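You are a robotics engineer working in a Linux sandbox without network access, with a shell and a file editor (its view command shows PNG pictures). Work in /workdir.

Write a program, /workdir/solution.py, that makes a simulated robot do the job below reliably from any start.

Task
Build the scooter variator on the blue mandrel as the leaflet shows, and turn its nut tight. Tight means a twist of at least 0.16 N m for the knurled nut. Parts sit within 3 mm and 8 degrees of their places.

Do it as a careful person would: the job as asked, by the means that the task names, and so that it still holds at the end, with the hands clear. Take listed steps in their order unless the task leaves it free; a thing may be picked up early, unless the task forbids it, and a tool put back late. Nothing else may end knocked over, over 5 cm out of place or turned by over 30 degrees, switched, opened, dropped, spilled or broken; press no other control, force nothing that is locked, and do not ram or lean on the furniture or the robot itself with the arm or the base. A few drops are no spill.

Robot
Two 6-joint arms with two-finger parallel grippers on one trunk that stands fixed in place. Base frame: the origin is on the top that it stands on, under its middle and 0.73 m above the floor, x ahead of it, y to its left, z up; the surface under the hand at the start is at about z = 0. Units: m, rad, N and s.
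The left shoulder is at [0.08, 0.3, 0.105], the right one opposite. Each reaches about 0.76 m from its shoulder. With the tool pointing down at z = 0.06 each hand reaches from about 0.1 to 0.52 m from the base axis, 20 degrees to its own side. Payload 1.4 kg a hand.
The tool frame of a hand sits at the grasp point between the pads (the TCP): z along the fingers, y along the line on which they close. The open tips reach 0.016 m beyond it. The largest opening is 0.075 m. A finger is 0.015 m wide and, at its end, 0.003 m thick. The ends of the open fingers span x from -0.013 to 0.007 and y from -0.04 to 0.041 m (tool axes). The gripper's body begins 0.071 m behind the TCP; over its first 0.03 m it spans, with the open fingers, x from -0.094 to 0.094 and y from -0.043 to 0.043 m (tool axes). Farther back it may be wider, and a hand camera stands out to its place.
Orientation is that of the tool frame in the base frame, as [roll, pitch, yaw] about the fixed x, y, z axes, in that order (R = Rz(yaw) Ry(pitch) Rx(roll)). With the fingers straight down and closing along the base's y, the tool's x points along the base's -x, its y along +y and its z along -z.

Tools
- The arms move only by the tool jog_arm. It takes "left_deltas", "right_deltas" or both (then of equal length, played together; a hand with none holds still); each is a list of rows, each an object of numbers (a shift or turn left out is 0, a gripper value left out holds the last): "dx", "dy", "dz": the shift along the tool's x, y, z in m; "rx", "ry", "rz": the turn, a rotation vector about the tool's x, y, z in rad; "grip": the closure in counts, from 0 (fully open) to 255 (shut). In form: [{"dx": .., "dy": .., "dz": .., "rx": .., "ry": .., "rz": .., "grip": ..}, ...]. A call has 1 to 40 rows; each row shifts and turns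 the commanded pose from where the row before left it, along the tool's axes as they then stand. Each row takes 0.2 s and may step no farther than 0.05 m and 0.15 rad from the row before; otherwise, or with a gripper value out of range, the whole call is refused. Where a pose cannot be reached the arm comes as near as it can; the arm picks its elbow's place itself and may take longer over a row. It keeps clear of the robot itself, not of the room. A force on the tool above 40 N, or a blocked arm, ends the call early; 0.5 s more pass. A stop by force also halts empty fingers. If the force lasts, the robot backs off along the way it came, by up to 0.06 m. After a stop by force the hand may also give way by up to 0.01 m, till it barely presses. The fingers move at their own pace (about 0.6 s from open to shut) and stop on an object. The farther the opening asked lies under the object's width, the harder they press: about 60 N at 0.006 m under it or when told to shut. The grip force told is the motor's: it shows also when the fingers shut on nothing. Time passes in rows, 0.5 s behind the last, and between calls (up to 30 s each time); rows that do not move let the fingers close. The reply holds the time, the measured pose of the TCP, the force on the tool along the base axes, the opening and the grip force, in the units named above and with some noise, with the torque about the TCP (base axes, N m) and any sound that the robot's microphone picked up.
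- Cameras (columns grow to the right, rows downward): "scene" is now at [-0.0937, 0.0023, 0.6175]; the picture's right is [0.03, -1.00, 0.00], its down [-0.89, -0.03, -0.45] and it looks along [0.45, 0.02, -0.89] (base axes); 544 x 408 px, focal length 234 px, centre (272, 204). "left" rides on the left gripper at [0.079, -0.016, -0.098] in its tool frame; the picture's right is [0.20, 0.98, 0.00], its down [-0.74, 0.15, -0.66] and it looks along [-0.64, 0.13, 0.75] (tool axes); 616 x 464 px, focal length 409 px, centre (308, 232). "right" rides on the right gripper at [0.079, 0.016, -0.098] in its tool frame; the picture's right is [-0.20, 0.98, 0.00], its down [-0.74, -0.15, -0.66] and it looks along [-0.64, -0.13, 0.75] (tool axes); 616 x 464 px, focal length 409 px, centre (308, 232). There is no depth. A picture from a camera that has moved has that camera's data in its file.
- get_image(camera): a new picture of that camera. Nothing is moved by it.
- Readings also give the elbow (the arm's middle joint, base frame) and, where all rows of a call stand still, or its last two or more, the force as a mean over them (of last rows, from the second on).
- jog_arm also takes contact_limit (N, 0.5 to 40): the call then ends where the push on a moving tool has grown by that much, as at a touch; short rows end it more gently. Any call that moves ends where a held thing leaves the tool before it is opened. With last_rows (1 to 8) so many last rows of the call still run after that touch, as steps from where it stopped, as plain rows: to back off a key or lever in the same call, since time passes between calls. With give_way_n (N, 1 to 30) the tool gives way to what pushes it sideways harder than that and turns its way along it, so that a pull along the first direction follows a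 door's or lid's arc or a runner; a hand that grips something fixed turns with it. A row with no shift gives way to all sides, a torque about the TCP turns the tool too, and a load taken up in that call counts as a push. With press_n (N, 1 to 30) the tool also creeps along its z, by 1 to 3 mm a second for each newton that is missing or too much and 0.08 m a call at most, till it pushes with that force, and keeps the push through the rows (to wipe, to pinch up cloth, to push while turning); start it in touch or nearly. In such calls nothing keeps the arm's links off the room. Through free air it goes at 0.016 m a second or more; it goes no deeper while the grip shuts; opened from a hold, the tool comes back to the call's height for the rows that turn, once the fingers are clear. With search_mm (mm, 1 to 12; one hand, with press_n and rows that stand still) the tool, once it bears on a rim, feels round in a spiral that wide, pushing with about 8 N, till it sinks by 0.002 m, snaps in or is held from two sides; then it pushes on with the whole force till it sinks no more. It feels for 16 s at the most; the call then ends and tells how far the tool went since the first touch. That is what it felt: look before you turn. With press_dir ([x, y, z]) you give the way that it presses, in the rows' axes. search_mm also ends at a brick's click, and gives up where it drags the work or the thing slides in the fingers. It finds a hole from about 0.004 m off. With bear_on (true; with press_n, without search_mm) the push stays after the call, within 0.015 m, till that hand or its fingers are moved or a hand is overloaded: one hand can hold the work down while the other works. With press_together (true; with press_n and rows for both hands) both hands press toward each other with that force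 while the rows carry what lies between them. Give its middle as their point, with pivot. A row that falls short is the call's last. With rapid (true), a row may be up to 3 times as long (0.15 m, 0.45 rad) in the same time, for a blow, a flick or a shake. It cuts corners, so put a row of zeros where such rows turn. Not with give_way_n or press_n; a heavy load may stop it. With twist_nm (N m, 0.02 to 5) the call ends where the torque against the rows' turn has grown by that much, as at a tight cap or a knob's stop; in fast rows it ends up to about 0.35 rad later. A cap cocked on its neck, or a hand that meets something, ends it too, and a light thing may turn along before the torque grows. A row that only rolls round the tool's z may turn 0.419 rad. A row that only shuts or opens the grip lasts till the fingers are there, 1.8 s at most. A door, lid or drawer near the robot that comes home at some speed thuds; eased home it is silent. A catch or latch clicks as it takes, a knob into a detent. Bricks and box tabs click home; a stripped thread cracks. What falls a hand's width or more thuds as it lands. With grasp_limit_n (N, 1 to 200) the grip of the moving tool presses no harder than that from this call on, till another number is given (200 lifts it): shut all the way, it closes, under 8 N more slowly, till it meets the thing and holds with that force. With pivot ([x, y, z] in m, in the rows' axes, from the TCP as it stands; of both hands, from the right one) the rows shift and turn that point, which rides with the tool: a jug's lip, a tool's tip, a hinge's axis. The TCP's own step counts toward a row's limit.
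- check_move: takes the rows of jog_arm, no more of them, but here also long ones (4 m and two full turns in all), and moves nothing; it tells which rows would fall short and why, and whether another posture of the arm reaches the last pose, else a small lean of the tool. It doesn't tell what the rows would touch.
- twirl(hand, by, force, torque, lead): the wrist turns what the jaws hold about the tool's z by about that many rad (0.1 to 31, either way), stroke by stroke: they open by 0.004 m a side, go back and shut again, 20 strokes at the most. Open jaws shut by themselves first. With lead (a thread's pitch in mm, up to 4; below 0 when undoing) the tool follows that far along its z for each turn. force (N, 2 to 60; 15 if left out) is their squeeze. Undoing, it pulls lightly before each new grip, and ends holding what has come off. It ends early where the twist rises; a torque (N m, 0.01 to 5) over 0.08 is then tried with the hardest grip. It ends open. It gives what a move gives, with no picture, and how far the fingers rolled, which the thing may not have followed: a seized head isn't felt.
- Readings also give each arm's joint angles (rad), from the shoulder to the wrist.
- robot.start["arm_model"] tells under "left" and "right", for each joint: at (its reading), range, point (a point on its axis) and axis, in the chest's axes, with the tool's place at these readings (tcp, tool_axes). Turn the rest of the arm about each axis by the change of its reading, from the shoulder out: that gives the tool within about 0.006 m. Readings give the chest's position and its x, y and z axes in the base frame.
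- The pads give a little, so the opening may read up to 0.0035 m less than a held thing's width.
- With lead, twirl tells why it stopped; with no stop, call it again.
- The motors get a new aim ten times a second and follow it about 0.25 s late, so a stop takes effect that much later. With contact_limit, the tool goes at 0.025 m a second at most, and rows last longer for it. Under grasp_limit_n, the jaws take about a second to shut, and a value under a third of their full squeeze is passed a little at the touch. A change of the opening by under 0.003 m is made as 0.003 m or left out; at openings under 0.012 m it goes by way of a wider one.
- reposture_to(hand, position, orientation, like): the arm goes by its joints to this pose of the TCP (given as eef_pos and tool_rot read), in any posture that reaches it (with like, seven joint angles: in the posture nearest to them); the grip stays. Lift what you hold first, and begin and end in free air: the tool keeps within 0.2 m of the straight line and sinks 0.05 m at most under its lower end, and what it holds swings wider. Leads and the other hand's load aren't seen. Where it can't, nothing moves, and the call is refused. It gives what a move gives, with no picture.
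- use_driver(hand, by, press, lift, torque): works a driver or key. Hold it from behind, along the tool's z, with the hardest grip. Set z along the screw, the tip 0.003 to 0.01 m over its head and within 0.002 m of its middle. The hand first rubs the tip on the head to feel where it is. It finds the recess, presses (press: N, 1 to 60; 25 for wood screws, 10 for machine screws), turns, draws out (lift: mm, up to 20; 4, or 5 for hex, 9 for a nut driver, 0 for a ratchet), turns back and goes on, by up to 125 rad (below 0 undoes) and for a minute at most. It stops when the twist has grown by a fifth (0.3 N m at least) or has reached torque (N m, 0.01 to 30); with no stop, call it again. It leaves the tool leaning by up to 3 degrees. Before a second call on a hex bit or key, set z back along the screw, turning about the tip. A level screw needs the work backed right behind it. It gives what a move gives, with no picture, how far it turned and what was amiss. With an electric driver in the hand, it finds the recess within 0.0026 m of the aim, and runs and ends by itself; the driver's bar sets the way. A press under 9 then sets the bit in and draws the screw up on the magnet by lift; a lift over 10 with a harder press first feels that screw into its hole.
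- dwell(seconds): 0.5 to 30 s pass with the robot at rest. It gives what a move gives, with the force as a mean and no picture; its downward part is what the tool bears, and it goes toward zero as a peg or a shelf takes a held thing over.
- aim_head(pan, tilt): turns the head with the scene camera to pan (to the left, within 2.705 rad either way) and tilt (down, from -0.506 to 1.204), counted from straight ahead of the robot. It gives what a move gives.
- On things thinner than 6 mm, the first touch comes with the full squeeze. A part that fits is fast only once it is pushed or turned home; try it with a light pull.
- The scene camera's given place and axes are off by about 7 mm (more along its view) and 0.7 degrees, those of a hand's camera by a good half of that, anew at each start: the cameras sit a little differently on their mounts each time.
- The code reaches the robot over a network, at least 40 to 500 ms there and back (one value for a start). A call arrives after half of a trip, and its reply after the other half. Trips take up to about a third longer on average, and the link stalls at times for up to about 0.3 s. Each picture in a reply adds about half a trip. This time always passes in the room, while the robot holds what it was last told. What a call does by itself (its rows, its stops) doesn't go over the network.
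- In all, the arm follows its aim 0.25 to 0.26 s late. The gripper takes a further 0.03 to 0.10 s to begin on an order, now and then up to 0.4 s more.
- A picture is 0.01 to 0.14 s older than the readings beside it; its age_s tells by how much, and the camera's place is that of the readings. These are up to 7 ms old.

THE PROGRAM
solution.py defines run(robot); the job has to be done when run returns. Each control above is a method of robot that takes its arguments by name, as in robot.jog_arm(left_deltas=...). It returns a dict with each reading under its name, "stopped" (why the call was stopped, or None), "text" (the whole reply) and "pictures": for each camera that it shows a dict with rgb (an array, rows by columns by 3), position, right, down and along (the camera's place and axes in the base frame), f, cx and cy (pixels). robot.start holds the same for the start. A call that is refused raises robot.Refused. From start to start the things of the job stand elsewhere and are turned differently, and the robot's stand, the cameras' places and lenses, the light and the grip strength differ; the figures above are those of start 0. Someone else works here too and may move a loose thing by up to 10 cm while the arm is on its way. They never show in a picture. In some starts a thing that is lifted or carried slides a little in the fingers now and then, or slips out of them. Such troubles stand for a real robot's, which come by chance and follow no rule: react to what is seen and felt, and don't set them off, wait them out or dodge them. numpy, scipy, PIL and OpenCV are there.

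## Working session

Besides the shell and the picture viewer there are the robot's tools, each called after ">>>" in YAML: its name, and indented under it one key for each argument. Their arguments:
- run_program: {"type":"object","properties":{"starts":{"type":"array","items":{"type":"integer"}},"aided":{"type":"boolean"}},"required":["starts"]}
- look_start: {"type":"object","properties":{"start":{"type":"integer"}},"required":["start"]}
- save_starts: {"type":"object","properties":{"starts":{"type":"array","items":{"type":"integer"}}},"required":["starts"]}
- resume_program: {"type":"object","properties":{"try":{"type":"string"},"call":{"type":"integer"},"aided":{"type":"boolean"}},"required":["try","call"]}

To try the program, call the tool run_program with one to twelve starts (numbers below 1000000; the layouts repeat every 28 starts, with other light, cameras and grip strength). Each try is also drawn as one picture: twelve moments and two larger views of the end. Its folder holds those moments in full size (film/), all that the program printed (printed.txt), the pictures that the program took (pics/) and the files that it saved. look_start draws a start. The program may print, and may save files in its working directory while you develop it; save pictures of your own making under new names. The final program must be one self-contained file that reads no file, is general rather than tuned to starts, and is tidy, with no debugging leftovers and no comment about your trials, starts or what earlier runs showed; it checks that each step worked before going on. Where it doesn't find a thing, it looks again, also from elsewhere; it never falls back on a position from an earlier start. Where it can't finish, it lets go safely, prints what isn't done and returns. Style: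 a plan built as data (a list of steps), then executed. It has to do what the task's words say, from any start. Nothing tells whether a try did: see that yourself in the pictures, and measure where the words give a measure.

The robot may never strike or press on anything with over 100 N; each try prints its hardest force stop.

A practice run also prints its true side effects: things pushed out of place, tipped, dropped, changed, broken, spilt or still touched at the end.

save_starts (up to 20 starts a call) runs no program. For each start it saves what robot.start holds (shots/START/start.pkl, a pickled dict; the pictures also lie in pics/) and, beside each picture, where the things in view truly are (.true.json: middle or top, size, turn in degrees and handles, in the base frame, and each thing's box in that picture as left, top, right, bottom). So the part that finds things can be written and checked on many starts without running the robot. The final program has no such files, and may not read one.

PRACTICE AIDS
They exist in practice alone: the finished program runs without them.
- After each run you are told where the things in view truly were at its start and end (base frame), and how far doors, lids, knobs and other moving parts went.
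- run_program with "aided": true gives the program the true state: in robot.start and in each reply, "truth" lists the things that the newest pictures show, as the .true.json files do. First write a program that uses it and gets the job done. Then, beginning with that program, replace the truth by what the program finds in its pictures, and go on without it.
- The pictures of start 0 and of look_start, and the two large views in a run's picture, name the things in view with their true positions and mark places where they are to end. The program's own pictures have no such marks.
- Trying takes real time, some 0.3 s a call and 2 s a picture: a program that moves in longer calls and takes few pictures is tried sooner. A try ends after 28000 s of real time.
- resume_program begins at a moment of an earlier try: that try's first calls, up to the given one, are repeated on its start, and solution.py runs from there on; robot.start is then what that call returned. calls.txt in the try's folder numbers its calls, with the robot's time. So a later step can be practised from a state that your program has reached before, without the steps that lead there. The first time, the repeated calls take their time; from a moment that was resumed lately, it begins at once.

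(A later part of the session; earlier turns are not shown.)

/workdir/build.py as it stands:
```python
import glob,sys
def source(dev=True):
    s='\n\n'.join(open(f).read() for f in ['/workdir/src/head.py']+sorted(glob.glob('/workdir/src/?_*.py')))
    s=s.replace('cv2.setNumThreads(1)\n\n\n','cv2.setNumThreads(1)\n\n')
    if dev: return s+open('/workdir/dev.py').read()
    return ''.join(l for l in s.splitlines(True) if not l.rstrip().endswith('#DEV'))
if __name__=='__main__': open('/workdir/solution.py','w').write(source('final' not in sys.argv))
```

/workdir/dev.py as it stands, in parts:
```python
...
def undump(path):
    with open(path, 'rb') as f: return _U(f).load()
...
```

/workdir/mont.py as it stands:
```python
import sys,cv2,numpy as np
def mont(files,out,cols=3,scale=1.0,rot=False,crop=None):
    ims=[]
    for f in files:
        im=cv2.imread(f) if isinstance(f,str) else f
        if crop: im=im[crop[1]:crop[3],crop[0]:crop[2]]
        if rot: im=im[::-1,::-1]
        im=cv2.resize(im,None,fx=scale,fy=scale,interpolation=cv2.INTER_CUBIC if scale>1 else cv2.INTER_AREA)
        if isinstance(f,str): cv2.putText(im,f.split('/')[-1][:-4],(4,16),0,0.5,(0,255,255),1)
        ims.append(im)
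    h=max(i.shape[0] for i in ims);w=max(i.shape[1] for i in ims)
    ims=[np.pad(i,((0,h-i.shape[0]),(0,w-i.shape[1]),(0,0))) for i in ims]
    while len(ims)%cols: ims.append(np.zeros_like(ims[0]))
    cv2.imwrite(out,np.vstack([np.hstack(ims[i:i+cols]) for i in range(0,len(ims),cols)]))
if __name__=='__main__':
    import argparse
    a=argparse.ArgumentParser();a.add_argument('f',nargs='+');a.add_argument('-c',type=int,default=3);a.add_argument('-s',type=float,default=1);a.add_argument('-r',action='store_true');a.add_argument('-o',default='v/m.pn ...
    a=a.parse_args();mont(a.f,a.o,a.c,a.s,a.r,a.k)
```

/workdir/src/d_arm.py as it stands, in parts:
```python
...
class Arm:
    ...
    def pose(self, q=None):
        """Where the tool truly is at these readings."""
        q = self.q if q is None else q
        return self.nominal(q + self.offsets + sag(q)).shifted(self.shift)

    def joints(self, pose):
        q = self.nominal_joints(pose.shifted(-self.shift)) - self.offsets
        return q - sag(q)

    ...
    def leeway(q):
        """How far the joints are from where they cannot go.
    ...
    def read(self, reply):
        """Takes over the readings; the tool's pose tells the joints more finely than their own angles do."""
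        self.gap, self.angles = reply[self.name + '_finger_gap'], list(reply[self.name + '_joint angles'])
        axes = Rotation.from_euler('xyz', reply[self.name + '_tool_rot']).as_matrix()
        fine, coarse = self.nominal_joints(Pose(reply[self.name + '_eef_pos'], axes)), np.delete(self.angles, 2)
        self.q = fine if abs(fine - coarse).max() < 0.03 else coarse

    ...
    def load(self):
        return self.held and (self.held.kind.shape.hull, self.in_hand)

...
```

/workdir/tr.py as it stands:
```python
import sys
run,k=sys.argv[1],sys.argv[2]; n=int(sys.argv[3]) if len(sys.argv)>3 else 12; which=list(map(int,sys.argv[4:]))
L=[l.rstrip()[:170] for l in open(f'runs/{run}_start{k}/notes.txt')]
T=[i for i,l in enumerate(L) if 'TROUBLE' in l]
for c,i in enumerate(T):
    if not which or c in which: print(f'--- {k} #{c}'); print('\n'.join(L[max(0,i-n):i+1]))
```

```bash
cd /workdir; python mont.py runs/027_start114/ov/0362_part.jpg runs/027_start114/ov/0476_part.jpg -c 2 -s 1; grep -n "" runs/027_start114/notes.txt | sed -n '1,40p' | cut -c1-150; ls runs/027_start114 runs/027_start114/film; ls runs/027_start114/pics | wc -l; cat runs/027_start114/calls.txt | sed -n '348,372p' | cut -c1-200
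```

```text
1:[0 0] ===== 0 find the parts
2:[4 4] fingers left 0.85 [ 6.6  1.9 -4.6]
3:[12 14] fingers right 0.84 [ 5.5  2.4 -0.9]
4:[124 144] stock ramp plate [455.9 237.6  -3.2] 0.75 True
5:[124 144] stock fixed pulley [421.  502.6  23.7] 0.81 True
6:[124 144] stock mandrel [327.3 344.4  -1.5] 0.67 True
7:[124 144] stock sliding pulley [127.2 553.1   2.9] 0.61 True
8:[124 144] stock spacer [350.9 205.7  -1. ] 0.75 True
9:[124 144] stock shim [218.4 409.4  15. ] 0.74 True
10:[124 144] stock nut [369.4  75.8  -2.2] 0.67 True
11:[124 144] stock roller [314.5 238.7   7.5] 0.62 True
12:[124 144] stock boss [303.5 500.   -0.5] 0.61 True
13:[124 144] stock roller [174.  193.5   8.7] 0.61 True
14:[124 144] stock slide [378.1 142.6  -0.8] 0.6 True
15:[124 144] stock roller [146.7 237.7   9.1] 0.58 True
16:[124 144] stock roller [437.  344.    8.3] 0.54 True
17:[124 144] stock slide [148.  396.2   0.4] 0.53 True
18:[124 144] stock slide [172.1 167.1   0.4] 0.5 True
19:[124 144] stock roller [400.7 407.    9.4] 0.43 True
20:[124 144] stock roller [529.5  32.3   8.7] 0.34 True
21:[124 144] stock spacer [371.6  74.1   1.1] 0.25 False
22:[124 144] review ramp plate 0.75 [0.8 0.4 2.8]
23:[124 144] review fixed pulley 0.82 [0.5 0.1 2.6]
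24:[124 144] review spacer 0.75 [0.9 0.5 1.7]
25:[124 144] review shim 0.74 [0.7 0.6 0.6]
26:[124 144] review nut 0.67 [0.8 0.5 1.6]
27:[124 144] review roller 0.62 [0.8 0.5 1.4]
28:[124 144] review boss 0.61 [1.1 0.3 1.1]
29:[124 144] review roller 0.61 [0.8 0.5 0.4]
30:[124 144] review slide 0.59 [1.  0.6 1.3]
31:[124 144] review roller 0.59 [0.8 0.8 0.3]
32:[124 144] review roller 0.55 [1.4 0.2 0.7]
33:[124 144] review slide 0.53 [0.7 0.6 0.4]
34:[124 144] review slide 0.5 [0.8 0.5 0.5]
35:[124 144] review roller 0.49 [ 1.3 -0.1 -0.1]
36:[124 144] stock roller [531.6  33.1   8.9] 0.52 True
37:[124 144] leaflet 1932 0.6 [0.528, 0.01, 0.582]
38:[128 172] search  0.68 433 [-2.3 -1.2 -0.2  0.   0.4  0. ]
39:[128 172] ===== 1 make room round the mandrel
40:[131 172] ===== 2 put on the fixed pulley
runs/027_start114:
cache.pkl
calls.txt
film
film.png
job10_call570.pkl
job11_call600.pkl
job12_call638.pkl
job1_call128.pkl
job2_call131.pkl
job3_call192.pkl
job4_call265.pkl
job5_call312.pkl
job6_call315.pkl
job7_call348.pkl
job8_call501.pkl
job9_call538.pkl
joints.pkl
notes.txt
ov
pics
printed.txt
solution.py
survey.pkl
texts.txt

runs/027_start114/film:
00_0s.png
01_48s.png
02_88s.png
03_168s.png
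04_240s.png
05_370s.png
06_511s.png
07_737s.png
08_874s.png
09_1078s.png
10_1267s.png
11_1549s.png
428
348 430.1 s jog_arm
349 434.8 s check_move
350 435.7 s check_move
351 436.6 s check_move
352 438.3 s jog_arm
353 438.5 s check_move
354 442.5 s jog_arm
355 443.3 s reposture_to
356 444.9 s jog_arm
357 446.5 s jog_arm
358 448.1 s jog_arm
359 448.9 s reposture_to
360 450.5 s jog_arm
361 452.1 s jog_arm
362 452.2 s get_image
363 454.1 s jog_arm
364 455.1 s jog_arm
365 456.6 s dwell
366 457.6 s jog_arm
367 459.4 s jog_arm
368 461.0 s dwell
369 462.0 s jog_arm
370 463.3 s check_move
371 467.9 s jog_arm
372 468.6 s reposture_to
```

View /workdir/v/m.png

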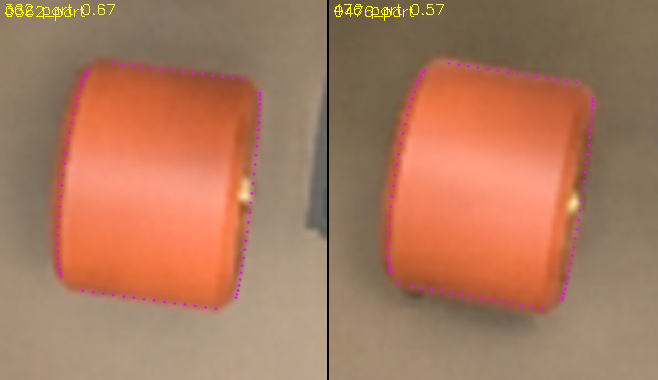

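```bash
cd /workdir; ls runs/027_start114/pics | grep -v json | sed -n '88,125p' | tr '\n' ' '; echo; grep -n "" runs/027_start114/texts.txt | head -5 | cut -c1-300; cat src/dev.py | head -70
```

```text
314_left.png 319_left.png 324_left.png 327_left.png 333_left.png 346_left.png 359_left.png 365_left.png 369_left.png 374_left.png 377_left.png 384_left.png 400_left.png 415_left.png 419_left.png 423_left.png 428_left.png 432_left.png 436_left.png 440_left.png 444_left.png 448_left.png 453_left.png 457_left.png 461_left.png 465_left.png 469_left.png 473_left.png 477_left.png 481_left.png 489_right.png 493_right.png 499_right.png 503_right.png 520_left.png 524_left.png 528_left.png 538_left.png 
1:1 0.8 reposture_to  ||  
2:2 3.4 jog_arm  ||  
3:3 4.2 jog_arm  ||  
4:4 4.2 get_image  || taken 
5:5 5.6 jog_arm  ||  cat: src/dev.py: No such file or directory
```

```bash
cd /workdir; python tr.py 027 117 14 0 1 2 | cut -c1-220 | head -60
```

```text
--- 117 #0
[485 819] aim [  1.3   1.1 -28.5] 1.7
[489 826] stack  0.49 1044 [-0.3  0.5 -0.3  0.1  0.5 -0.3]
[489 826] aim [ 0.6 -1.3 -0.1] 0.2
[491 830] stack  0.5 1049 [ 0.3 -0.3 -0.2  0.2  0.3  0. ]
[491 830] aim [ 0.6 -0.6 -0.2] 0.4
[492 833] sink 0 [ 0.5  0.2 -0.3 -0.8 -2.9 -3.7] [1.6, 0.4, 4.0]
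[495 836] stack  0.48 1053 [ 0.3 -0.2 -0.  -0.2  0.3 -1.6]
[495 836] seated roller 0.37 13 [-0.2  0.1 -0.6  0.1 -0.  -0.1]
[496 840] ===== 10 put in roller 4 of 6
[496 840] plan roller 0 1.18 0.0 [0.7 0.9 0.9 1.3 2.2 1.3] [ 0.7  0.4  1.5  1.2  1.5 -0.6]
[503 854] part roller 0.68 179 [ 0.2 -2.5  1.6 -0.2 -0.3  2.3]
[511 867] part roller 0.64 122 [-0.6 -1.1  0.7  0.3  0.4  1.8]
[512 870] at grip [-0.3  0.7 -2.7  5.9  6.6  2.1]
[518 881] at grip [-1.7  0.8 -6.2  9.5  9.6  0.8]
[518 881] TROUBLE something is in the way at the roller
--- 117 #1
[489 826] stack  0.49 1044 [-0.3  0.5 -0.3  0.1  0.5 -0.3]
[489 826] aim [ 0.6 -1.3 -0.1] 0.2
[491 830] stack  0.5 1049 [ 0.3 -0.3 -0.2  0.2  0.3  0. ]
[491 830] aim [ 0.6 -0.6 -0.2] 0.4
[492 833] sink 0 [ 0.5  0.2 -0.3 -0.8 -2.9 -3.7] [1.6, 0.4, 4.0]
[495 836] stack  0.48 1053 [ 0.3 -0.2 -0.  -0.2  0.3 -1.6]
[495 836] seated roller 0.37 13 [-0.2  0.1 -0.6  0.1 -0.  -0.1]
[496 840] ===== 10 put in roller 4 of 6
[496 840] plan roller 0 1.18 0.0 [0.7 0.9 0.9 1.3 2.2 1.3] [ 0.7  0.4  1.5  1.2  1.5 -0.6]
[503 854] part roller 0.68 179 [ 0.2 -2.5  1.6 -0.2 -0.3  2.3]
[511 867] part roller 0.64 122 [-0.6 -1.1  0.7  0.3  0.4  1.8]
[512 870] at grip [-0.3  0.7 -2.7  5.9  6.6  2.1]
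[518 881] at grip [-1.7  0.8 -6.2  9.5  9.6  0.8]
[518 881] TROUBLE something is in the way at the roller
[520 884] TROUBLE the left arm cannot reach
--- 117 #2
[641 1090] review roller 0.57 [-1.3 -1.4 -0. ]
[641 1090] review slide 0.48 [-0.8 -0.2 -0.2]
[731 1226] review spacer 0.73 [-0.4 -0.1  0.2]
[731 1226] review slide 0.56 [ 0.1 -0.3  0.3]
[731 1226] review nut 0.62 [ 0.  -0.3 -0.6]
[731 1226] review slide 0.54 [ 0.3  0.6 -0.3]
[731 1226] review roller 0.53 [-1.4  1.5  6.4]
[731 1226] review slide 0.65 [-0.4 -0.2  0.3]
[817 1356] review spacer 0.73 [ 0.5  0.3 -0.4]
[817 1356] review slide 0.41 [0.9 1.2 0.5]
[817 1356] review nut 0.64 [ 0.3  0.3 -0.9]
[817 1356] review slide 0.38 [1.4 0.1 0.5]
[817 1356] review roller 0.46 [ 3.5 -0.5 -5.9]
[817 1356] review slide 0.66 [-0. -0. -0.]
[817 1356] TROUBLE not found: roller
```

```bash
cd /workdir; grep -n "" runs/027_start117/notes.txt | sed -n '/TROUBLE something is in the way/,+22p' | cut -c1-170; grep -n "stock" runs/027_start117/notes.txt | head -20 | cut -c1-120; sed -n '500,530p' runs/027_start117/texts.txt | cut -c1-200; cat dev.py | head -80; python mont.py runs/027_start117/ov/0503_part.jpg runs/027_start117/ov/0511_part.jpg -c 2 -s 1
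```

```text
209:[518 881] TROUBLE something is in the way at the roller
210:[520 884] TROUBLE the left arm cannot reach
211:[536 911] review roller 0.02 [-4.6  5.   6.2]
212:[641 1090] review spacer 0.75 [-0.5 -0.9 -0.2]
213:[641 1090] review slide 0.5 [-0.1  0.7 -0.7]
214:[641 1090] review nut 0.6 [ 0.3 -1.  -0. ]
215:[641 1090] review slide 0.45 [-0.7 -1.4 -0.2]
216:[641 1090] review roller 0.57 [-1.3 -1.4 -0. ]
217:[641 1090] review slide 0.48 [-0.8 -0.2 -0.2]
218:[731 1226] review spacer 0.73 [-0.4 -0.1  0.2]
219:[731 1226] review slide 0.56 [ 0.1 -0.3  0.3]
220:[731 1226] review nut 0.62 [ 0.  -0.3 -0.6]
221:[731 1226] review slide 0.54 [ 0.3  0.6 -0.3]
222:[731 1226] review roller 0.53 [-1.4  1.5  6.4]
223:[731 1226] review slide 0.65 [-0.4 -0.2  0.3]
224:[817 1356] review spacer 0.73 [ 0.5  0.3 -0.4]
225:[817 1356] review slide 0.41 [0.9 1.2 0.5]
226:[817 1356] review nut 0.64 [ 0.3  0.3 -0.9]
227:[817 1356] review slide 0.38 [1.4 0.1 0.5]
228:[817 1356] review roller 0.46 [ 3.5 -0.5 -5.9]
229:[817 1356] review slide 0.66 [-0. -0. -0.]
230:[817 1356] TROUBLE not found: roller
231:[922 1534] review spacer 0.75 [-0.1  0.1  0. ]
4:[151 238] stock sliding pulley [203.6 329.8   0.3] 0.62 True
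5:[151 238] stock ramp plate [342.7 -52.   -1.6] 0.81 True
6:[151 238] stock mandrel [327.7  95.9  -0.6] 0.62 True
7:[151 238] stock fixed pulley [203.3 328.5   0.7] 0.55 False
8:[151 238] stock spacer [477.3 158.   -2.1] 0.76 True
9:[151 238] stock shim [206.2 128.3  15.4] 0.65 True
10:[151 238] stock slide [ 515.1 -238.7   -1.1] 0.63 True
11:[151 238] stock roller [123.3 -91.    9. ] 0.62 True
12:[151 238] stock roller [ 301.8 -156.2    8.1] 0.62 True
13:[151 238] stock nut [415.9  95.6  -0.9] 0.6 True
14:[151 238] stock slide [ 487.4 -170.4   -0.7] 0.59 True
15:[151 238] stock boss [215.3  36.7   0.1] 0.58 True
16:[151 238] stock roller [247.8 232.1   8.5] 0.58 True
17:[151 238] stock roller [145.6 208.4   9.2] 0.57 True
18:[151 238] stock roller [ 466.9 -109.7    8.1] 0.55 True
19:[151 238] stock slide [ 83.7 -56.6   1.4] 0.54 True
20:[151 238] stock roller [472.8  62.9   8.1] 0.48 True
21:[151 238] stock spacer [418.4  98.1   0.9] 0.26 False
36:[151 238] stock fixed pulley [452.7 262.2  23.5] 0.81 True
500 849.9 reposture_to  ||  
501 851.8 jog_arm  ||  
502 853.8 jog_arm  ||  
503 853.8 get_image  || taken 
504 856.5 jog_arm  ||  
505 858.4 jog_arm  ||  
506 860.3 jog_arm  ||  
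507 861.5 reposture_to  ||  
508 863.4 jog_arm  ||  
509 865.3 jog_arm  ||  
510 867.2 jog_arm  ||  
511 867.2 get_image  || taken 
512 870.4 jog_arm  ||  
513 872.3 jog_arm  ||  
514 874.3 jog_arm  ||  
515 876.2 jog_arm  ||  
516 877.4 reposture_to  ||  
517 879.3 jog_arm  ||  
518 881.2 jog_arm  ||  
519 883.2 dwell  ||  
520 884.3 jog_arm  ||  
521 886.2 dwell  ||  
522 888.2 dwell  ||  
523 889.5 jog_arm  ||  
524 891.2 jog_arm  ||  
525 891.2 check_move  || every row is in reach 
526 895.6 jog_arm  ||  
527 896.8 reposture_to  ||  
528 896.8 get_image  || taken 
529 896.8 check_move  || every row is in reach 
530 899.9 jog_arm  ||  


# ================= development harness (not in the final file)
import pickle, sys, time, io, os
np.set_printoptions(precision=1, suppress=True, linewidth=220)
_LOG = []
def note(*a):
    with open('notes.txt', 'a') as f: print(f'[{_R.n if _R else 0} {_R.clock if _R else 0:.0f}]', *a, file=f)
_R = None
def joints(tag, arm, *a):
    if _R:
        with open('joints.pkl', 'ab') as f: pickle.dump((tag, _R.n, arm.name, arm.q, arm.command, bool(arm.held) and arm.held.kind.name, *a), f)
class _P(pickle.Pickler):
    def persistent_id(self, o):
        if isinstance(o, _Robot): return 'robot'
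        if type(o).__name__ == 'Kind': return 'kind:' + o.name
        if isinstance(o, type) and globals().get(o.__name__) is o: return 'class:' + o.__name__
    def reducer_override(self, o):
        if globals().get(type(o).__name__) is type(o) and type(o).__name__ in ('Pose', 'Arm', 'View', 'Part', 'Bench', 'Builder', 'Grid'):
            return object.__new__, (type(o),), o.__dict__
        return NotImplemented
class _U(pickle.Unpickler):
    def persistent_load(self, k):
        if k == 'robot': return _R
        if k.startswith('kind:'): return [x for x in globals().values() if type(x).__name__ == 'Kind' and x.name == k[5:]][0]
        return globals()[k[6:]]
def dump(name, o):
    with open(name + '.pkl', 'wb') as f: _P(f).dump(o)
def undump(path):
    with open(path, 'rb') as f: return _U(f).load()
class _Robot:
    def __init__(s, r): s.r, s.start, s.Refused, s.n, s.clock, s.truth = r, r.start, r.Refused, 0, 0, None
    def __getattr__(s, k):
        def call(**kw):
            s.n += 1
            o = getattr(s.r, k)(**kw); s.clock = o.get('clock', s.clock); s.last = o
            if o.get('truth'): s.truth = o['truth']
            tail = o['text'].split('head pan')[-1].split('\n', 1)[1:] if 'head pan' in o['text'] else [o['text'][:80]]
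            with open('texts.txt', 'a') as f: print(s.n, s.clock, k, o['text'].split('clock')[0][:300].replace('\n', ' | ') if 'clock' in o['text'] else '', '||', ''.join(tail)[:400].replace('\n', ' | '), [x[:600] for x in o['text'].split('\n') if 'sound' in x or 'heard' in x or 'short' in x or 'of reach' in x] or '', file=f)
            return o
        return call
import json, glob
CFG = json.load(open('/workdir/cfg.json')) if os.path.exists('/workdir/cfg.json') else {}
def start_number(): return int(os.getcwd().split('start')[-1].split('_')[0])
def cached(job):
    path = f'/workdir/cache/{start_number()}.pkl'
    if not CFG.get('cache') or not os.path.exists(path): return False
    arms, job.bench, job.middle = undump(path); job.grid = Grid((-0.05, job.middle - 0.45), (0.72, 0.85), 2 * MM)
    for a, b in zip(job.arms, arms): a.offsets, a.shift, a.mount, a.bench_tint = b.offsets, b.shift, b.mount, b.bench_tint
    for p in job.bench.parts: p.staged = False; job.bench.ground = np.r_[job.bench.ground, p.middle[None, :2]] if p.kind in KIT else job.bench.ground
    job.bench.clutter = np.r_[job.bench.clutter, beyond_survey(job.middle)]
    job.begin_stack()
    return True
def checkpoint(job, number):
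    if number == 0:
        job.first = 0
        if CFG.get('resume'):
            job = undump('/workdir/runs/' + CFG['resume']); _R.n = job.calls
            for a in job.arms: a.read(_R.start) if 'left_eef_pos' in _R.start else 0
    elif number > job.first:
        job.first, job.calls = number, _R.n; dump(f'job{number}_call{_R.n}', job)
    if number >= job.first: note('=====', number, PLAN[number].name)
    return None if number > CFG.get('last', 99) else job
def overlay(view, shape, pose, screens=(), zoom=300, pad=14):
    uv = view.project(pose(shape.hull.corners)); lo = np.clip(uv.min(0) - pad, 0, view.size - 30).astype(int); hi = np.clip(uv.max(0) + pad, lo + 30, view.size).astype(int)
    im = view.rgb[lo[1]:hi[1], lo[0]:hi[0], ::-1]; im = (255 * (im / max(120, np.percentile(im, 99.5))).clip(0, 1) ** .7).astype(np.uint8); z = zoom / max(im.shape[:2]); im = cv2.resize(im, None, fx=z, fy=z, interpolation=cv2.INTER_CUBIC)
    for u in (view.project(pose(visible_edges(shape, pose, view, screens)[0])) - lo + .5) * z - .5: cv2.circle(im, tuple(np.round(u * 4).astype(int)), 3, (255, 0, 255), -1, cv2.LINE_AA, 2)
    return im[::-1, ::-1].copy()
def show(tag, view, thing, found, screens=(), before=None):
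    shape = thing.kind.shape if hasattr(thing, 'kind') else thing; before = before or thing.pose; name = thing.kind.name if hasattr(thing, 'kind') else ''
    d = np.r_[(found.pose(shape.middle) - before(shape.middle)) * 1e3, (found.pose - before)[3:] / DEG]
    if tag == 'hold': d = np.r_[d[:3] @ view.tool.R, d[3:] @ view.tool.R]
    note(tag, name, round(found.score, 2), found.count, d)
    if not _R: return
    os.makedirs('ov', exist_ok=True); im = overlay(view, shape, found.pose, screens, 380); cv2.putText(im, f'{_R.n} {tag} {found.score:.2f}', (3, 14), 0, .5, (0, 255, 255)); cv2.imwrite(f'ov/{_R.n:04d}_{tag}.jpg', im)
    if CFG.get('views'): dump(f'ov/{_R.n:04d}_{tag}', (view, thing if name else None, found.pose, before))
    for t in (_R.truth or []) if name and tag != 'stack' else []:
        if name in t['name'] and 'rest' not in t['name'] and norm(found.pose(shape.middle) - t['centre']) < .03: note('   truth', (found.pose(shape.middle) - t['centre']) * 1e3, 'tilt', t['tilt'], round(angle_between(found.pose.R[:, 2], UP) / DEG, 1), 'yaw', t['yaw'], round(found.pose.yaw / DEG, 1))
_run = run
def run(robot):
```

View /workdir/v/m.png

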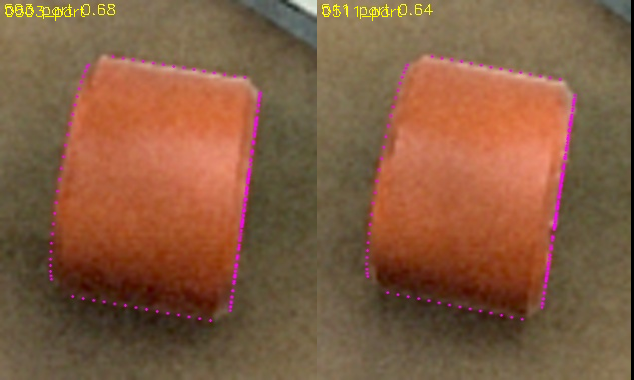

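```bash
cd /workdir; cat > u40.py <<'EOF'
exec(open('off.py').read())
import sys
def recs(path):
    with open(path,'rb') as f:
        while True:
            try: yield pickle.load(f)
            except EOFError: return
np.set_printoptions(precision=3, suppress=True, linewidth=200)
for run,lo,hi in (('027_start117',500,526),('027_start114',355,367)):
    job=undump(sorted(glob.glob(f'runs/{run}/job7_*.pkl'))[0]); a=job.left
    for r in recs(f'runs/{run}/joints.pkl'):
        tag,n,name,q,cmd,held,before,path,commands,ways,learn,b=r
        if lo<=n<=hi: print(n,tag,'q',q,'goal-q',(path[-1]-q),'tcp',a.pose(q).p, 'lee',round(float(a.leeway(q)),3))
EOF
timeout 100 python u40.py
```

```text
501 settle q [0.672 0.923 0.844 1.383 2.24  1.341] goal-q [ 0.     0.008 -0.026  0.018  0.004  0.002] tcp [0.471 0.05  0.045] lee 0.132
502 settle q [0.671 0.929 0.819 1.397 2.241 1.339] goal-q [ 0.001  0.003 -0.001  0.004 -0.001  0.001] tcp [0.472 0.05  0.049] lee 0.118
504 settle q [0.677 0.955 0.734 1.473 2.242 1.396] goal-q [-0.001  0.024 -0.013  0.008  0.004  0.004] tcp [0.472 0.046 0.058] lee 0.042
505 settle q [0.676 0.96  0.723 1.48  2.241 1.394] goal-q [ 0.001  0.02  -0.002  0.     0.001  0.002] tcp [0.472 0.046 0.058] lee 0.035
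506 settle q [0.677 0.962 0.715 1.488 2.241 1.395] goal-q [-0.     0.018  0.006 -0.007 -0.    -0.001] tcp [0.472 0.046 0.06 ] lee 0.027
508 settle q [0.674 0.965 0.71  1.487 2.241 1.394] goal-q [ 0.002  0.015  0.011 -0.007  0.     0.   ] tcp [0.473 0.047 0.059] lee 0.028
509 settle q [0.677 0.959 0.75  1.472 2.241 1.394] goal-q [-0.003  0.021 -0.029  0.009 -0.001  0.   ] tcp [0.469 0.048 0.052] lee 0.043
510 settle q [0.677 0.964 0.724 1.485 2.241 1.395] goal-q [-0.     0.016 -0.003 -0.005  0.    -0.002] tcp [0.471 0.047 0.056] lee 0.03
512 go_straight q [0.68  1.009 0.759 1.44  2.246 1.442] goal-q [-0.001  0.012 -0.011  0.01   0.     0.002] tcp [0.472 0.045 0.026] lee 0.075
513 settle q [0.677 1.013 0.741 1.452 2.245 1.441] goal-q [ 0.002  0.008  0.006 -0.003  0.001  0.001] tcp [0.473 0.045 0.029] lee 0.063
514 settle q [0.677 1.016 0.724 1.462 2.245 1.442] goal-q [-0.     0.005  0.024 -0.012  0.    -0.001] tcp [0.474 0.044 0.032] lee 0.053
515 settle q [0.677 1.014 0.734 1.457 2.245 1.441] goal-q [ 0.001  0.007  0.013 -0.007 -0.001  0.   ] tcp [0.474 0.045 0.03 ] lee 0.058
517 settle q [0.676 1.014 0.742 1.453 2.245 1.442] goal-q [ 0.001  0.008  0.005 -0.004 -0.     0.001] tcp [0.473 0.046 0.028] lee 0.062
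518 settle q [0.678 1.012 0.74  1.451 2.245 1.441] goal-q [-0.001  0.009  0.007 -0.001  0.     0.001] tcp [0.474 0.045 0.03 ] lee 0.064
524 travel q [0.679 1.025 0.703 1.481 2.246 1.442] goal-q [-0.    -0.012 -0.001  0.004 -0.     0.001] tcp [0.474 0.044 0.033] lee 0.034
526 cross q [0.262 0.75  0.761 1.437 1.084 1.565] goal-q [ 0.003 -0.022  0.012 -0.011 -0.007  0.003] tcp [0.494 0.061 0.178] lee 0.055
356 settle q [0.362 0.144 2.229 1.316 1.479 0.09 ] goal-q [-0.006 -0.009 -0.002  0.004  0.002 -0.003] tcp [0.156 0.243 0.049] lee 0.199
357 settle q [0.364 0.142 2.222 1.32  1.476 0.09 ] goal-q [-0.002 -0.008  0.005 -0.     0.003  0.   ] tcp [0.158 0.242 0.05 ] lee 0.195
358 settle q [0.359 0.14  2.221 1.32  1.476 0.091] goal-q [-0.003  0.001  0.     0.     0.004 -0.004] tcp [0.158 0.242 0.05 ] lee 0.195
360 settle q [0.357 0.142 2.225 1.313 1.478 0.089] goal-q [-0.001 -0.008  0.002  0.007  0.003 -0.002] tcp [0.158 0.243 0.049] lee 0.202
361 settle q [0.356 0.142 2.223 1.321 1.475 0.088] goal-q [ 0.001 -0.008  0.004 -0.001  0.002  0.001] tcp [0.158 0.243 0.05 ] lee 0.194
363 go_straight q [0.336 0.195 2.292 1.197 1.473 0.118] goal-q [ 0.001  0.    -0.003 -0.     0.001 -0.001] tcp [0.155 0.244 0.023] lee 0.318
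367 go_straight q [0.339 0.126 2.226 1.318 1.474 0.116] goal-q [-0.002  0.004  0.01  -0.004 -0.001  0.001] tcp [0.159 0.243 0.051] lee 0.197
```

```bash
cd /workdir; cat > u41.py <<'EOF'
import json,glob,numpy as np
for f in sorted(glob.glob('runs/027_start114/pics/*_left.json')):
    n=int(f.split('/')[-1].split('_')[0]) 
    if 300<n<490:
        j=json.load(open(f)); print(n, np.round(j.get('position'),3), {k:v for k,v in j.items() if k in('age_s','clock','time')})
EOF
python u41.py | head -40; cat src/i_survey.py | head -150
```

```text
314 [0.219 0.409 0.085] {'age_s': 0.046}
319 [0.218 0.407 0.084] {'age_s': 0.052}
324 [0.202 0.311 0.196] {'age_s': 0.031}
327 [0.205 0.31  0.187] {'age_s': 0.048}
333 [0.204 0.31  0.186] {'age_s': 0.031}
346 [0.204 0.312 0.133] {'age_s': 0.035}
359 [0.209 0.313 0.223] {'age_s': 0.034}
365 [0.136 0.43  0.12 ] {'age_s': 0.055}
369 [0.136 0.432 0.121] {'age_s': 0.034}
374 [0.209 0.313 0.227] {'age_s': 0.026}
377 [0.208 0.312 0.183] {'age_s': 0.05}
384 [0.206 0.313 0.16 ] {'age_s': 0.028}
400 [0.138 0.237 0.178] {'age_s': 0.032}
415 [0.405 0.102 0.359] {'age_s': 0.024}
419 [0.4   0.217 0.358] {'age_s': 0.038}
423 [0.478 0.402 0.363] {'age_s': 0.029}
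428 [0.413 0.535 0.36 ] {'age_s': 0.028}
432 [0.372 0.498 0.36 ] {'age_s': 0.028}
436 [0.222 0.622 0.36 ] {'age_s': 0.039}
440 [0.246 0.283 0.308] {'age_s': 0.029}
444 [0.24  0.056 0.362] {'age_s': 0.042}
448 [0.067 0.044 0.356] {'age_s': 0.032}
453 [0.271 0.216 0.302] {'age_s': 0.026}
457 [0.397 0.219 0.354] {'age_s': 0.027}
461 [0.38  0.328 0.302] {'age_s': 0.027}
465 [0.399 0.429 0.355] {'age_s': 0.047}
469 [0.295 0.524 0.353] {'age_s': 0.024}
473 [0.229 0.491 0.302] {'age_s': 0.024}
477 [0.074 0.616 0.303] {'age_s': 0.026}
481 [0.342 0.085 0.355] {'age_s': 0.039}
# ---------------------------------------------------------------- the survey

def unknown_bench(middle):
    """Obstacle points that cover whatever may stand on the bench, for moves before it has been seen."""
    x, y = np.mgrid[-0.1:0.8:0.025, -0.9:0.9:0.025].reshape(2, -1)
    return np.r_[ROBOT_BODY, np.c_[x, y, np.maximum(np.interp(x, (0.45, 0.55), (0.15, 0.3)),
                                                    np.interp(middle - y, (0.38, 0.46), (0.15, 0.24)))]]


def beyond_survey(middle):
    """Obstacle points that cover the next workplace; the survey sees it too poorly to map thin things there."""
    return np.mgrid[0.22:0.5:0.02, middle - 0.48:middle - 0.8:-0.02, 0.08:0.21:0.04].reshape(3, -1).T


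def bench_tint(views, middle):
    x, y = np.mgrid[0.12:0.42:0.005, -0.25:0.25:0.005].reshape(2, -1)
    return np.median(np.concatenate([view.tint_at(np.c_[x, y + middle, 0 * x]) for view in views]), 0)


def leaflets(points, middle):
    """The leaflets that lean behind this workplace and the next: each as a plane x = (1, y, z) @ factors, and its span."""
    points = points[(abs(points[:, 0] - 0.59) < 0.13) & (abs(points[:, 2] - 0.12) < 0.1)]
    for own in (True, False):
        x, y, z = points[(points[:, 1] > middle - 0.3) == own].T
        if len(x) > 80:
            terms, weights = np.c_[np.ones(len(x)), y, z], np.ones(len(x))
            for _ in range(30):
                factors = np.linalg.lstsq(terms * weights[:, None], x * weights, None)[0]
                misses = abs(terms @ factors - x)
                weights = (misses + 0.3 * MM) ** -0.5
            note('leaflet', len(x), round(np.median(misses) * 1e3, 1), factors.round(3).tolist())  #DEV
            if np.median(misses) < 2 * MM:
                yield factors, np.percentile(y[misses < 2 * MM], (1, 99)) + (-0.06, 0.06)


def safe_view(arm, target, options, obstacles):
    """The joint readings for the first safe one of these views (distance, heading, tilt, roll) with a free sight."""
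    around = obstacles[norm((obstacles - target)[:, :2]) > 60 * MM]
    for distance, *angles in options:
        q = arm.viewpoint(target, distance, *np.multiply(angles, DEG))
        if arm.leeway(q) > 0.03 and arm.clearance(q, 0.0, obstacles) > 20 * MM:
            if angles[1] < 46 or distance_to_line(around, target, arm.pose(q)(arm.mount.p)) > 20 * MM:
                return q
    return None


def steep_view(arm, target, roll, obstacles, height=0.35):
    """The steepest safe view of a place on the bench, with the camera rolled to about this side."""
    options = sorted(itertools.product((0.35, 0.42, 0.3), range(-135, 181, 45), range(0, 46, 9), range(-150, 151, 20)),
                     key=lambda option: 200 * abs(option[0] - height) + option[2] + 0.1 * abs(option[3] - roll))
    return safe_view(arm, target, [(high / np.cos(tilt * DEG), heading, tilt, turn)
                                   for high, heading, tilt, turn in options], obstacles)


def close_view(arm, target, tilts, side, obstacles):
    """A close and safe view of a place, at one of these tilts from plumb and from about this side."""
    headings = sorted(range(-100, 101, 20), key=lambda heading: abs(heading - side))
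    options = [(distance, heading, tilt, heading + roll) for some in (headings[:4], headings[4:])
               for tilt, distance, heading, roll in itertools.product(tilts, (0.2, 0.25, 0.3), some, (0, 30, -30, 60, -60))]
    return safe_view(arm, target, options, obstacles)


def bench_targets(arm, middle):
    """Places all over the arm's share of the bench."""
    targets = [np.array([x, y, 0]) for x in (0.08, 0.24, 0.39, 0.53) for y in middle + np.linspace(-0.33, 0.3, 5)]
    return [p for p in targets if 0.12 < norm(p - arm.base) < 0.6 and p[1] * arm.side > -0.16]


def bench_stops(arm, middle, obstacles, shift=(0, 0)):
    """Steep views of the arm's share of the bench; a shift also changes their rolls."""
    return [steep_view(arm, p + [*shift, 0], 100 * (-1) ** k * np.cos(bearing(np.array(shift))), obstacles)
            for k, p in enumerate(bench_targets(arm, middle))]


def survey_stops(arm, middle, obstacles):
    """Steep views of the bench, and slanted ones that bring every joint into play."""
    stops = bench_stops(arm, middle, obstacles)
    if stops:
        heading = bearing(np.mean(bench_targets(arm, middle), 0) - arm.base)
        for radius, lean, swing, tip, roll in ((0.2, 15, 0, 0, 0), (0.3, 30, -20, -25, 10), (0.3, 30, 20, 25, -10),
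                                               (0.33, 55, -15, 10, 75), (0.33, 55, 15, -10, -75), (0.2, 20, 0, 30, 50)):
            q = arm.posture(heading, radius, 0.23, lean * DEG) + np.array([swing, 0, 0, 0, tip, roll]) * DEG
            if arm.leeway(q) > 0.03 and arm.clearance(q, 0.0, obstacles) > 20 * MM:
                stops.append(q)
    return stops


def mandrel_side(pictures):
    """The y of the bluest round patch that the head's pictures show on the bench; None if there is none."""
    views = [View(picture) for picture in pictures]
    for view in views:
        view.bench_tint = bench_tint(views, 0.05)
    spots = colour_spots(MANDREL, views, Grid((0.12, -0.5), (0.4, 1.15), 4 * MM))
    return spots[0][1] if len(spots) else None
```

```bash
cd /workdir; python mont.py runs/027_start114/pics/400_left.png runs/027_start114/pics/440_left.png runs/027_start114/film/05_370s.png runs/027_start114/film/06_511s.png -c 2 -s 1; sed -n '150,330p' src/i_survey.py
```

```text
(no output)
```

View /workdir/v/m.png

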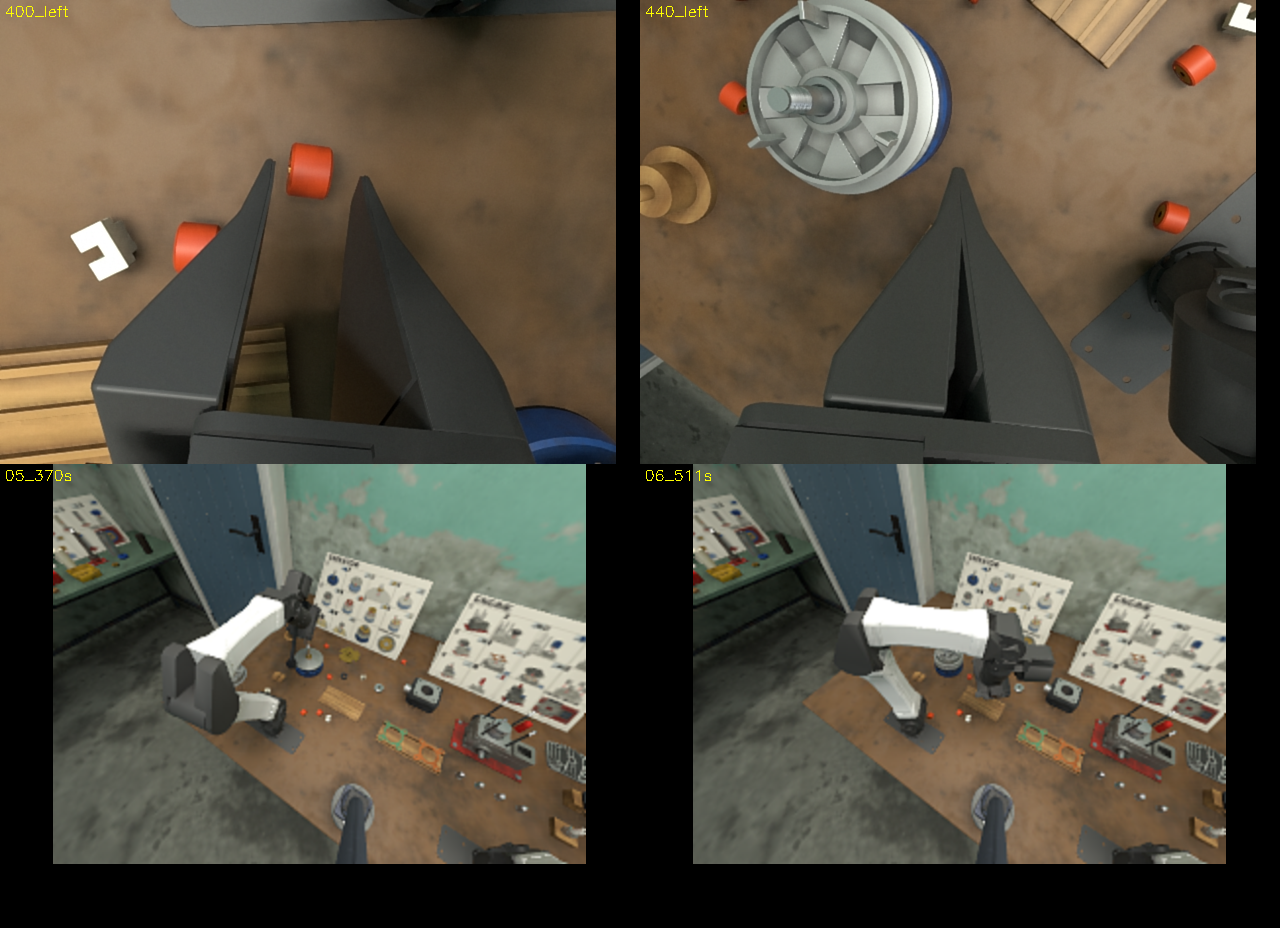

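```bash
cd /workdir; for r in 022 026 027; do for d in runs/${r}_start*; do echo "$d: $(grep TROUBLE $d/notes.txt | sed 's/.*TROUBLE //' | uniq -c | tr -s ' ' | tr '\n' ';' | cut -c1-260)"; done; done; grep -l "was missed" runs/*/notes.txt
```

```text
runs/022_start51:  1 the mandrel is not seen; 1 the left arm cannot reach; 1 the roller is held askew;
runs/022_start52:  1 the ramp plate is not in its place; 1 the left arm stopped: stopped in row 8 (left hand): the held thing left the tool; the commanded pose is now the measured one;
runs/022_start53:  1 the roller is not seen in its seat; 1 the roller is not in its place; 1 something is in the way at the roller;
runs/022_start54: 
runs/022_start55:  1 the sliding pulley is not in its place; 1 the roller was missed; 1 the roller has been moved; 1 the roller is not seen in its seat; 1 the roller cannot be taken to its place; 5 not found: roller;
runs/026_start112: 
runs/026_start119:  1 the spacer is held askew;
runs/026_start125:  1 the roller is not in its place; 1 the left arm stopped: stopped in row 8 (left hand): the held thing left the tool; the commanded pose is now the measured one;
runs/026_start127: 
runs/026_start130: 
runs/026_start134:  2 the slide does not go onto its post; 4 the left arm finds no free way;
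runs/027_start113: 
runs/027_start114:  1 the roller was missed; 6 the roller cannot be taken to its place;
runs/027_start115:  1 the slide is held askew;
runs/027_start116:  1 something is in the way at the ramp plate;
runs/027_start117:  1 something is in the way at the roller; 1 the left arm cannot reach; 4 not found: roller;
runs/027_start124:  1 the slide is not in its place;
runs/027_start129:  1 the roller is not seen in its seat; 1 the nut does not get tight;
runs/027_start139:  1 the boss is not in its place; 1 the roller is not seen in its seat; 1 the roller has been moved; 1 the left arm stopped: stopped in row 7 (right hand): the arm was blocked; the commanded pose is now the measured one;
runs/027_start162:  1 the left arm cannot reach; 1 the left arm stopped: out of reach; 1 the left arm cannot reach; 1 the left arm stopped: out of reach; 1 the left arm finds no free way;
runs/022_start55/notes.txt
runs/027_start114/notes.txt
```

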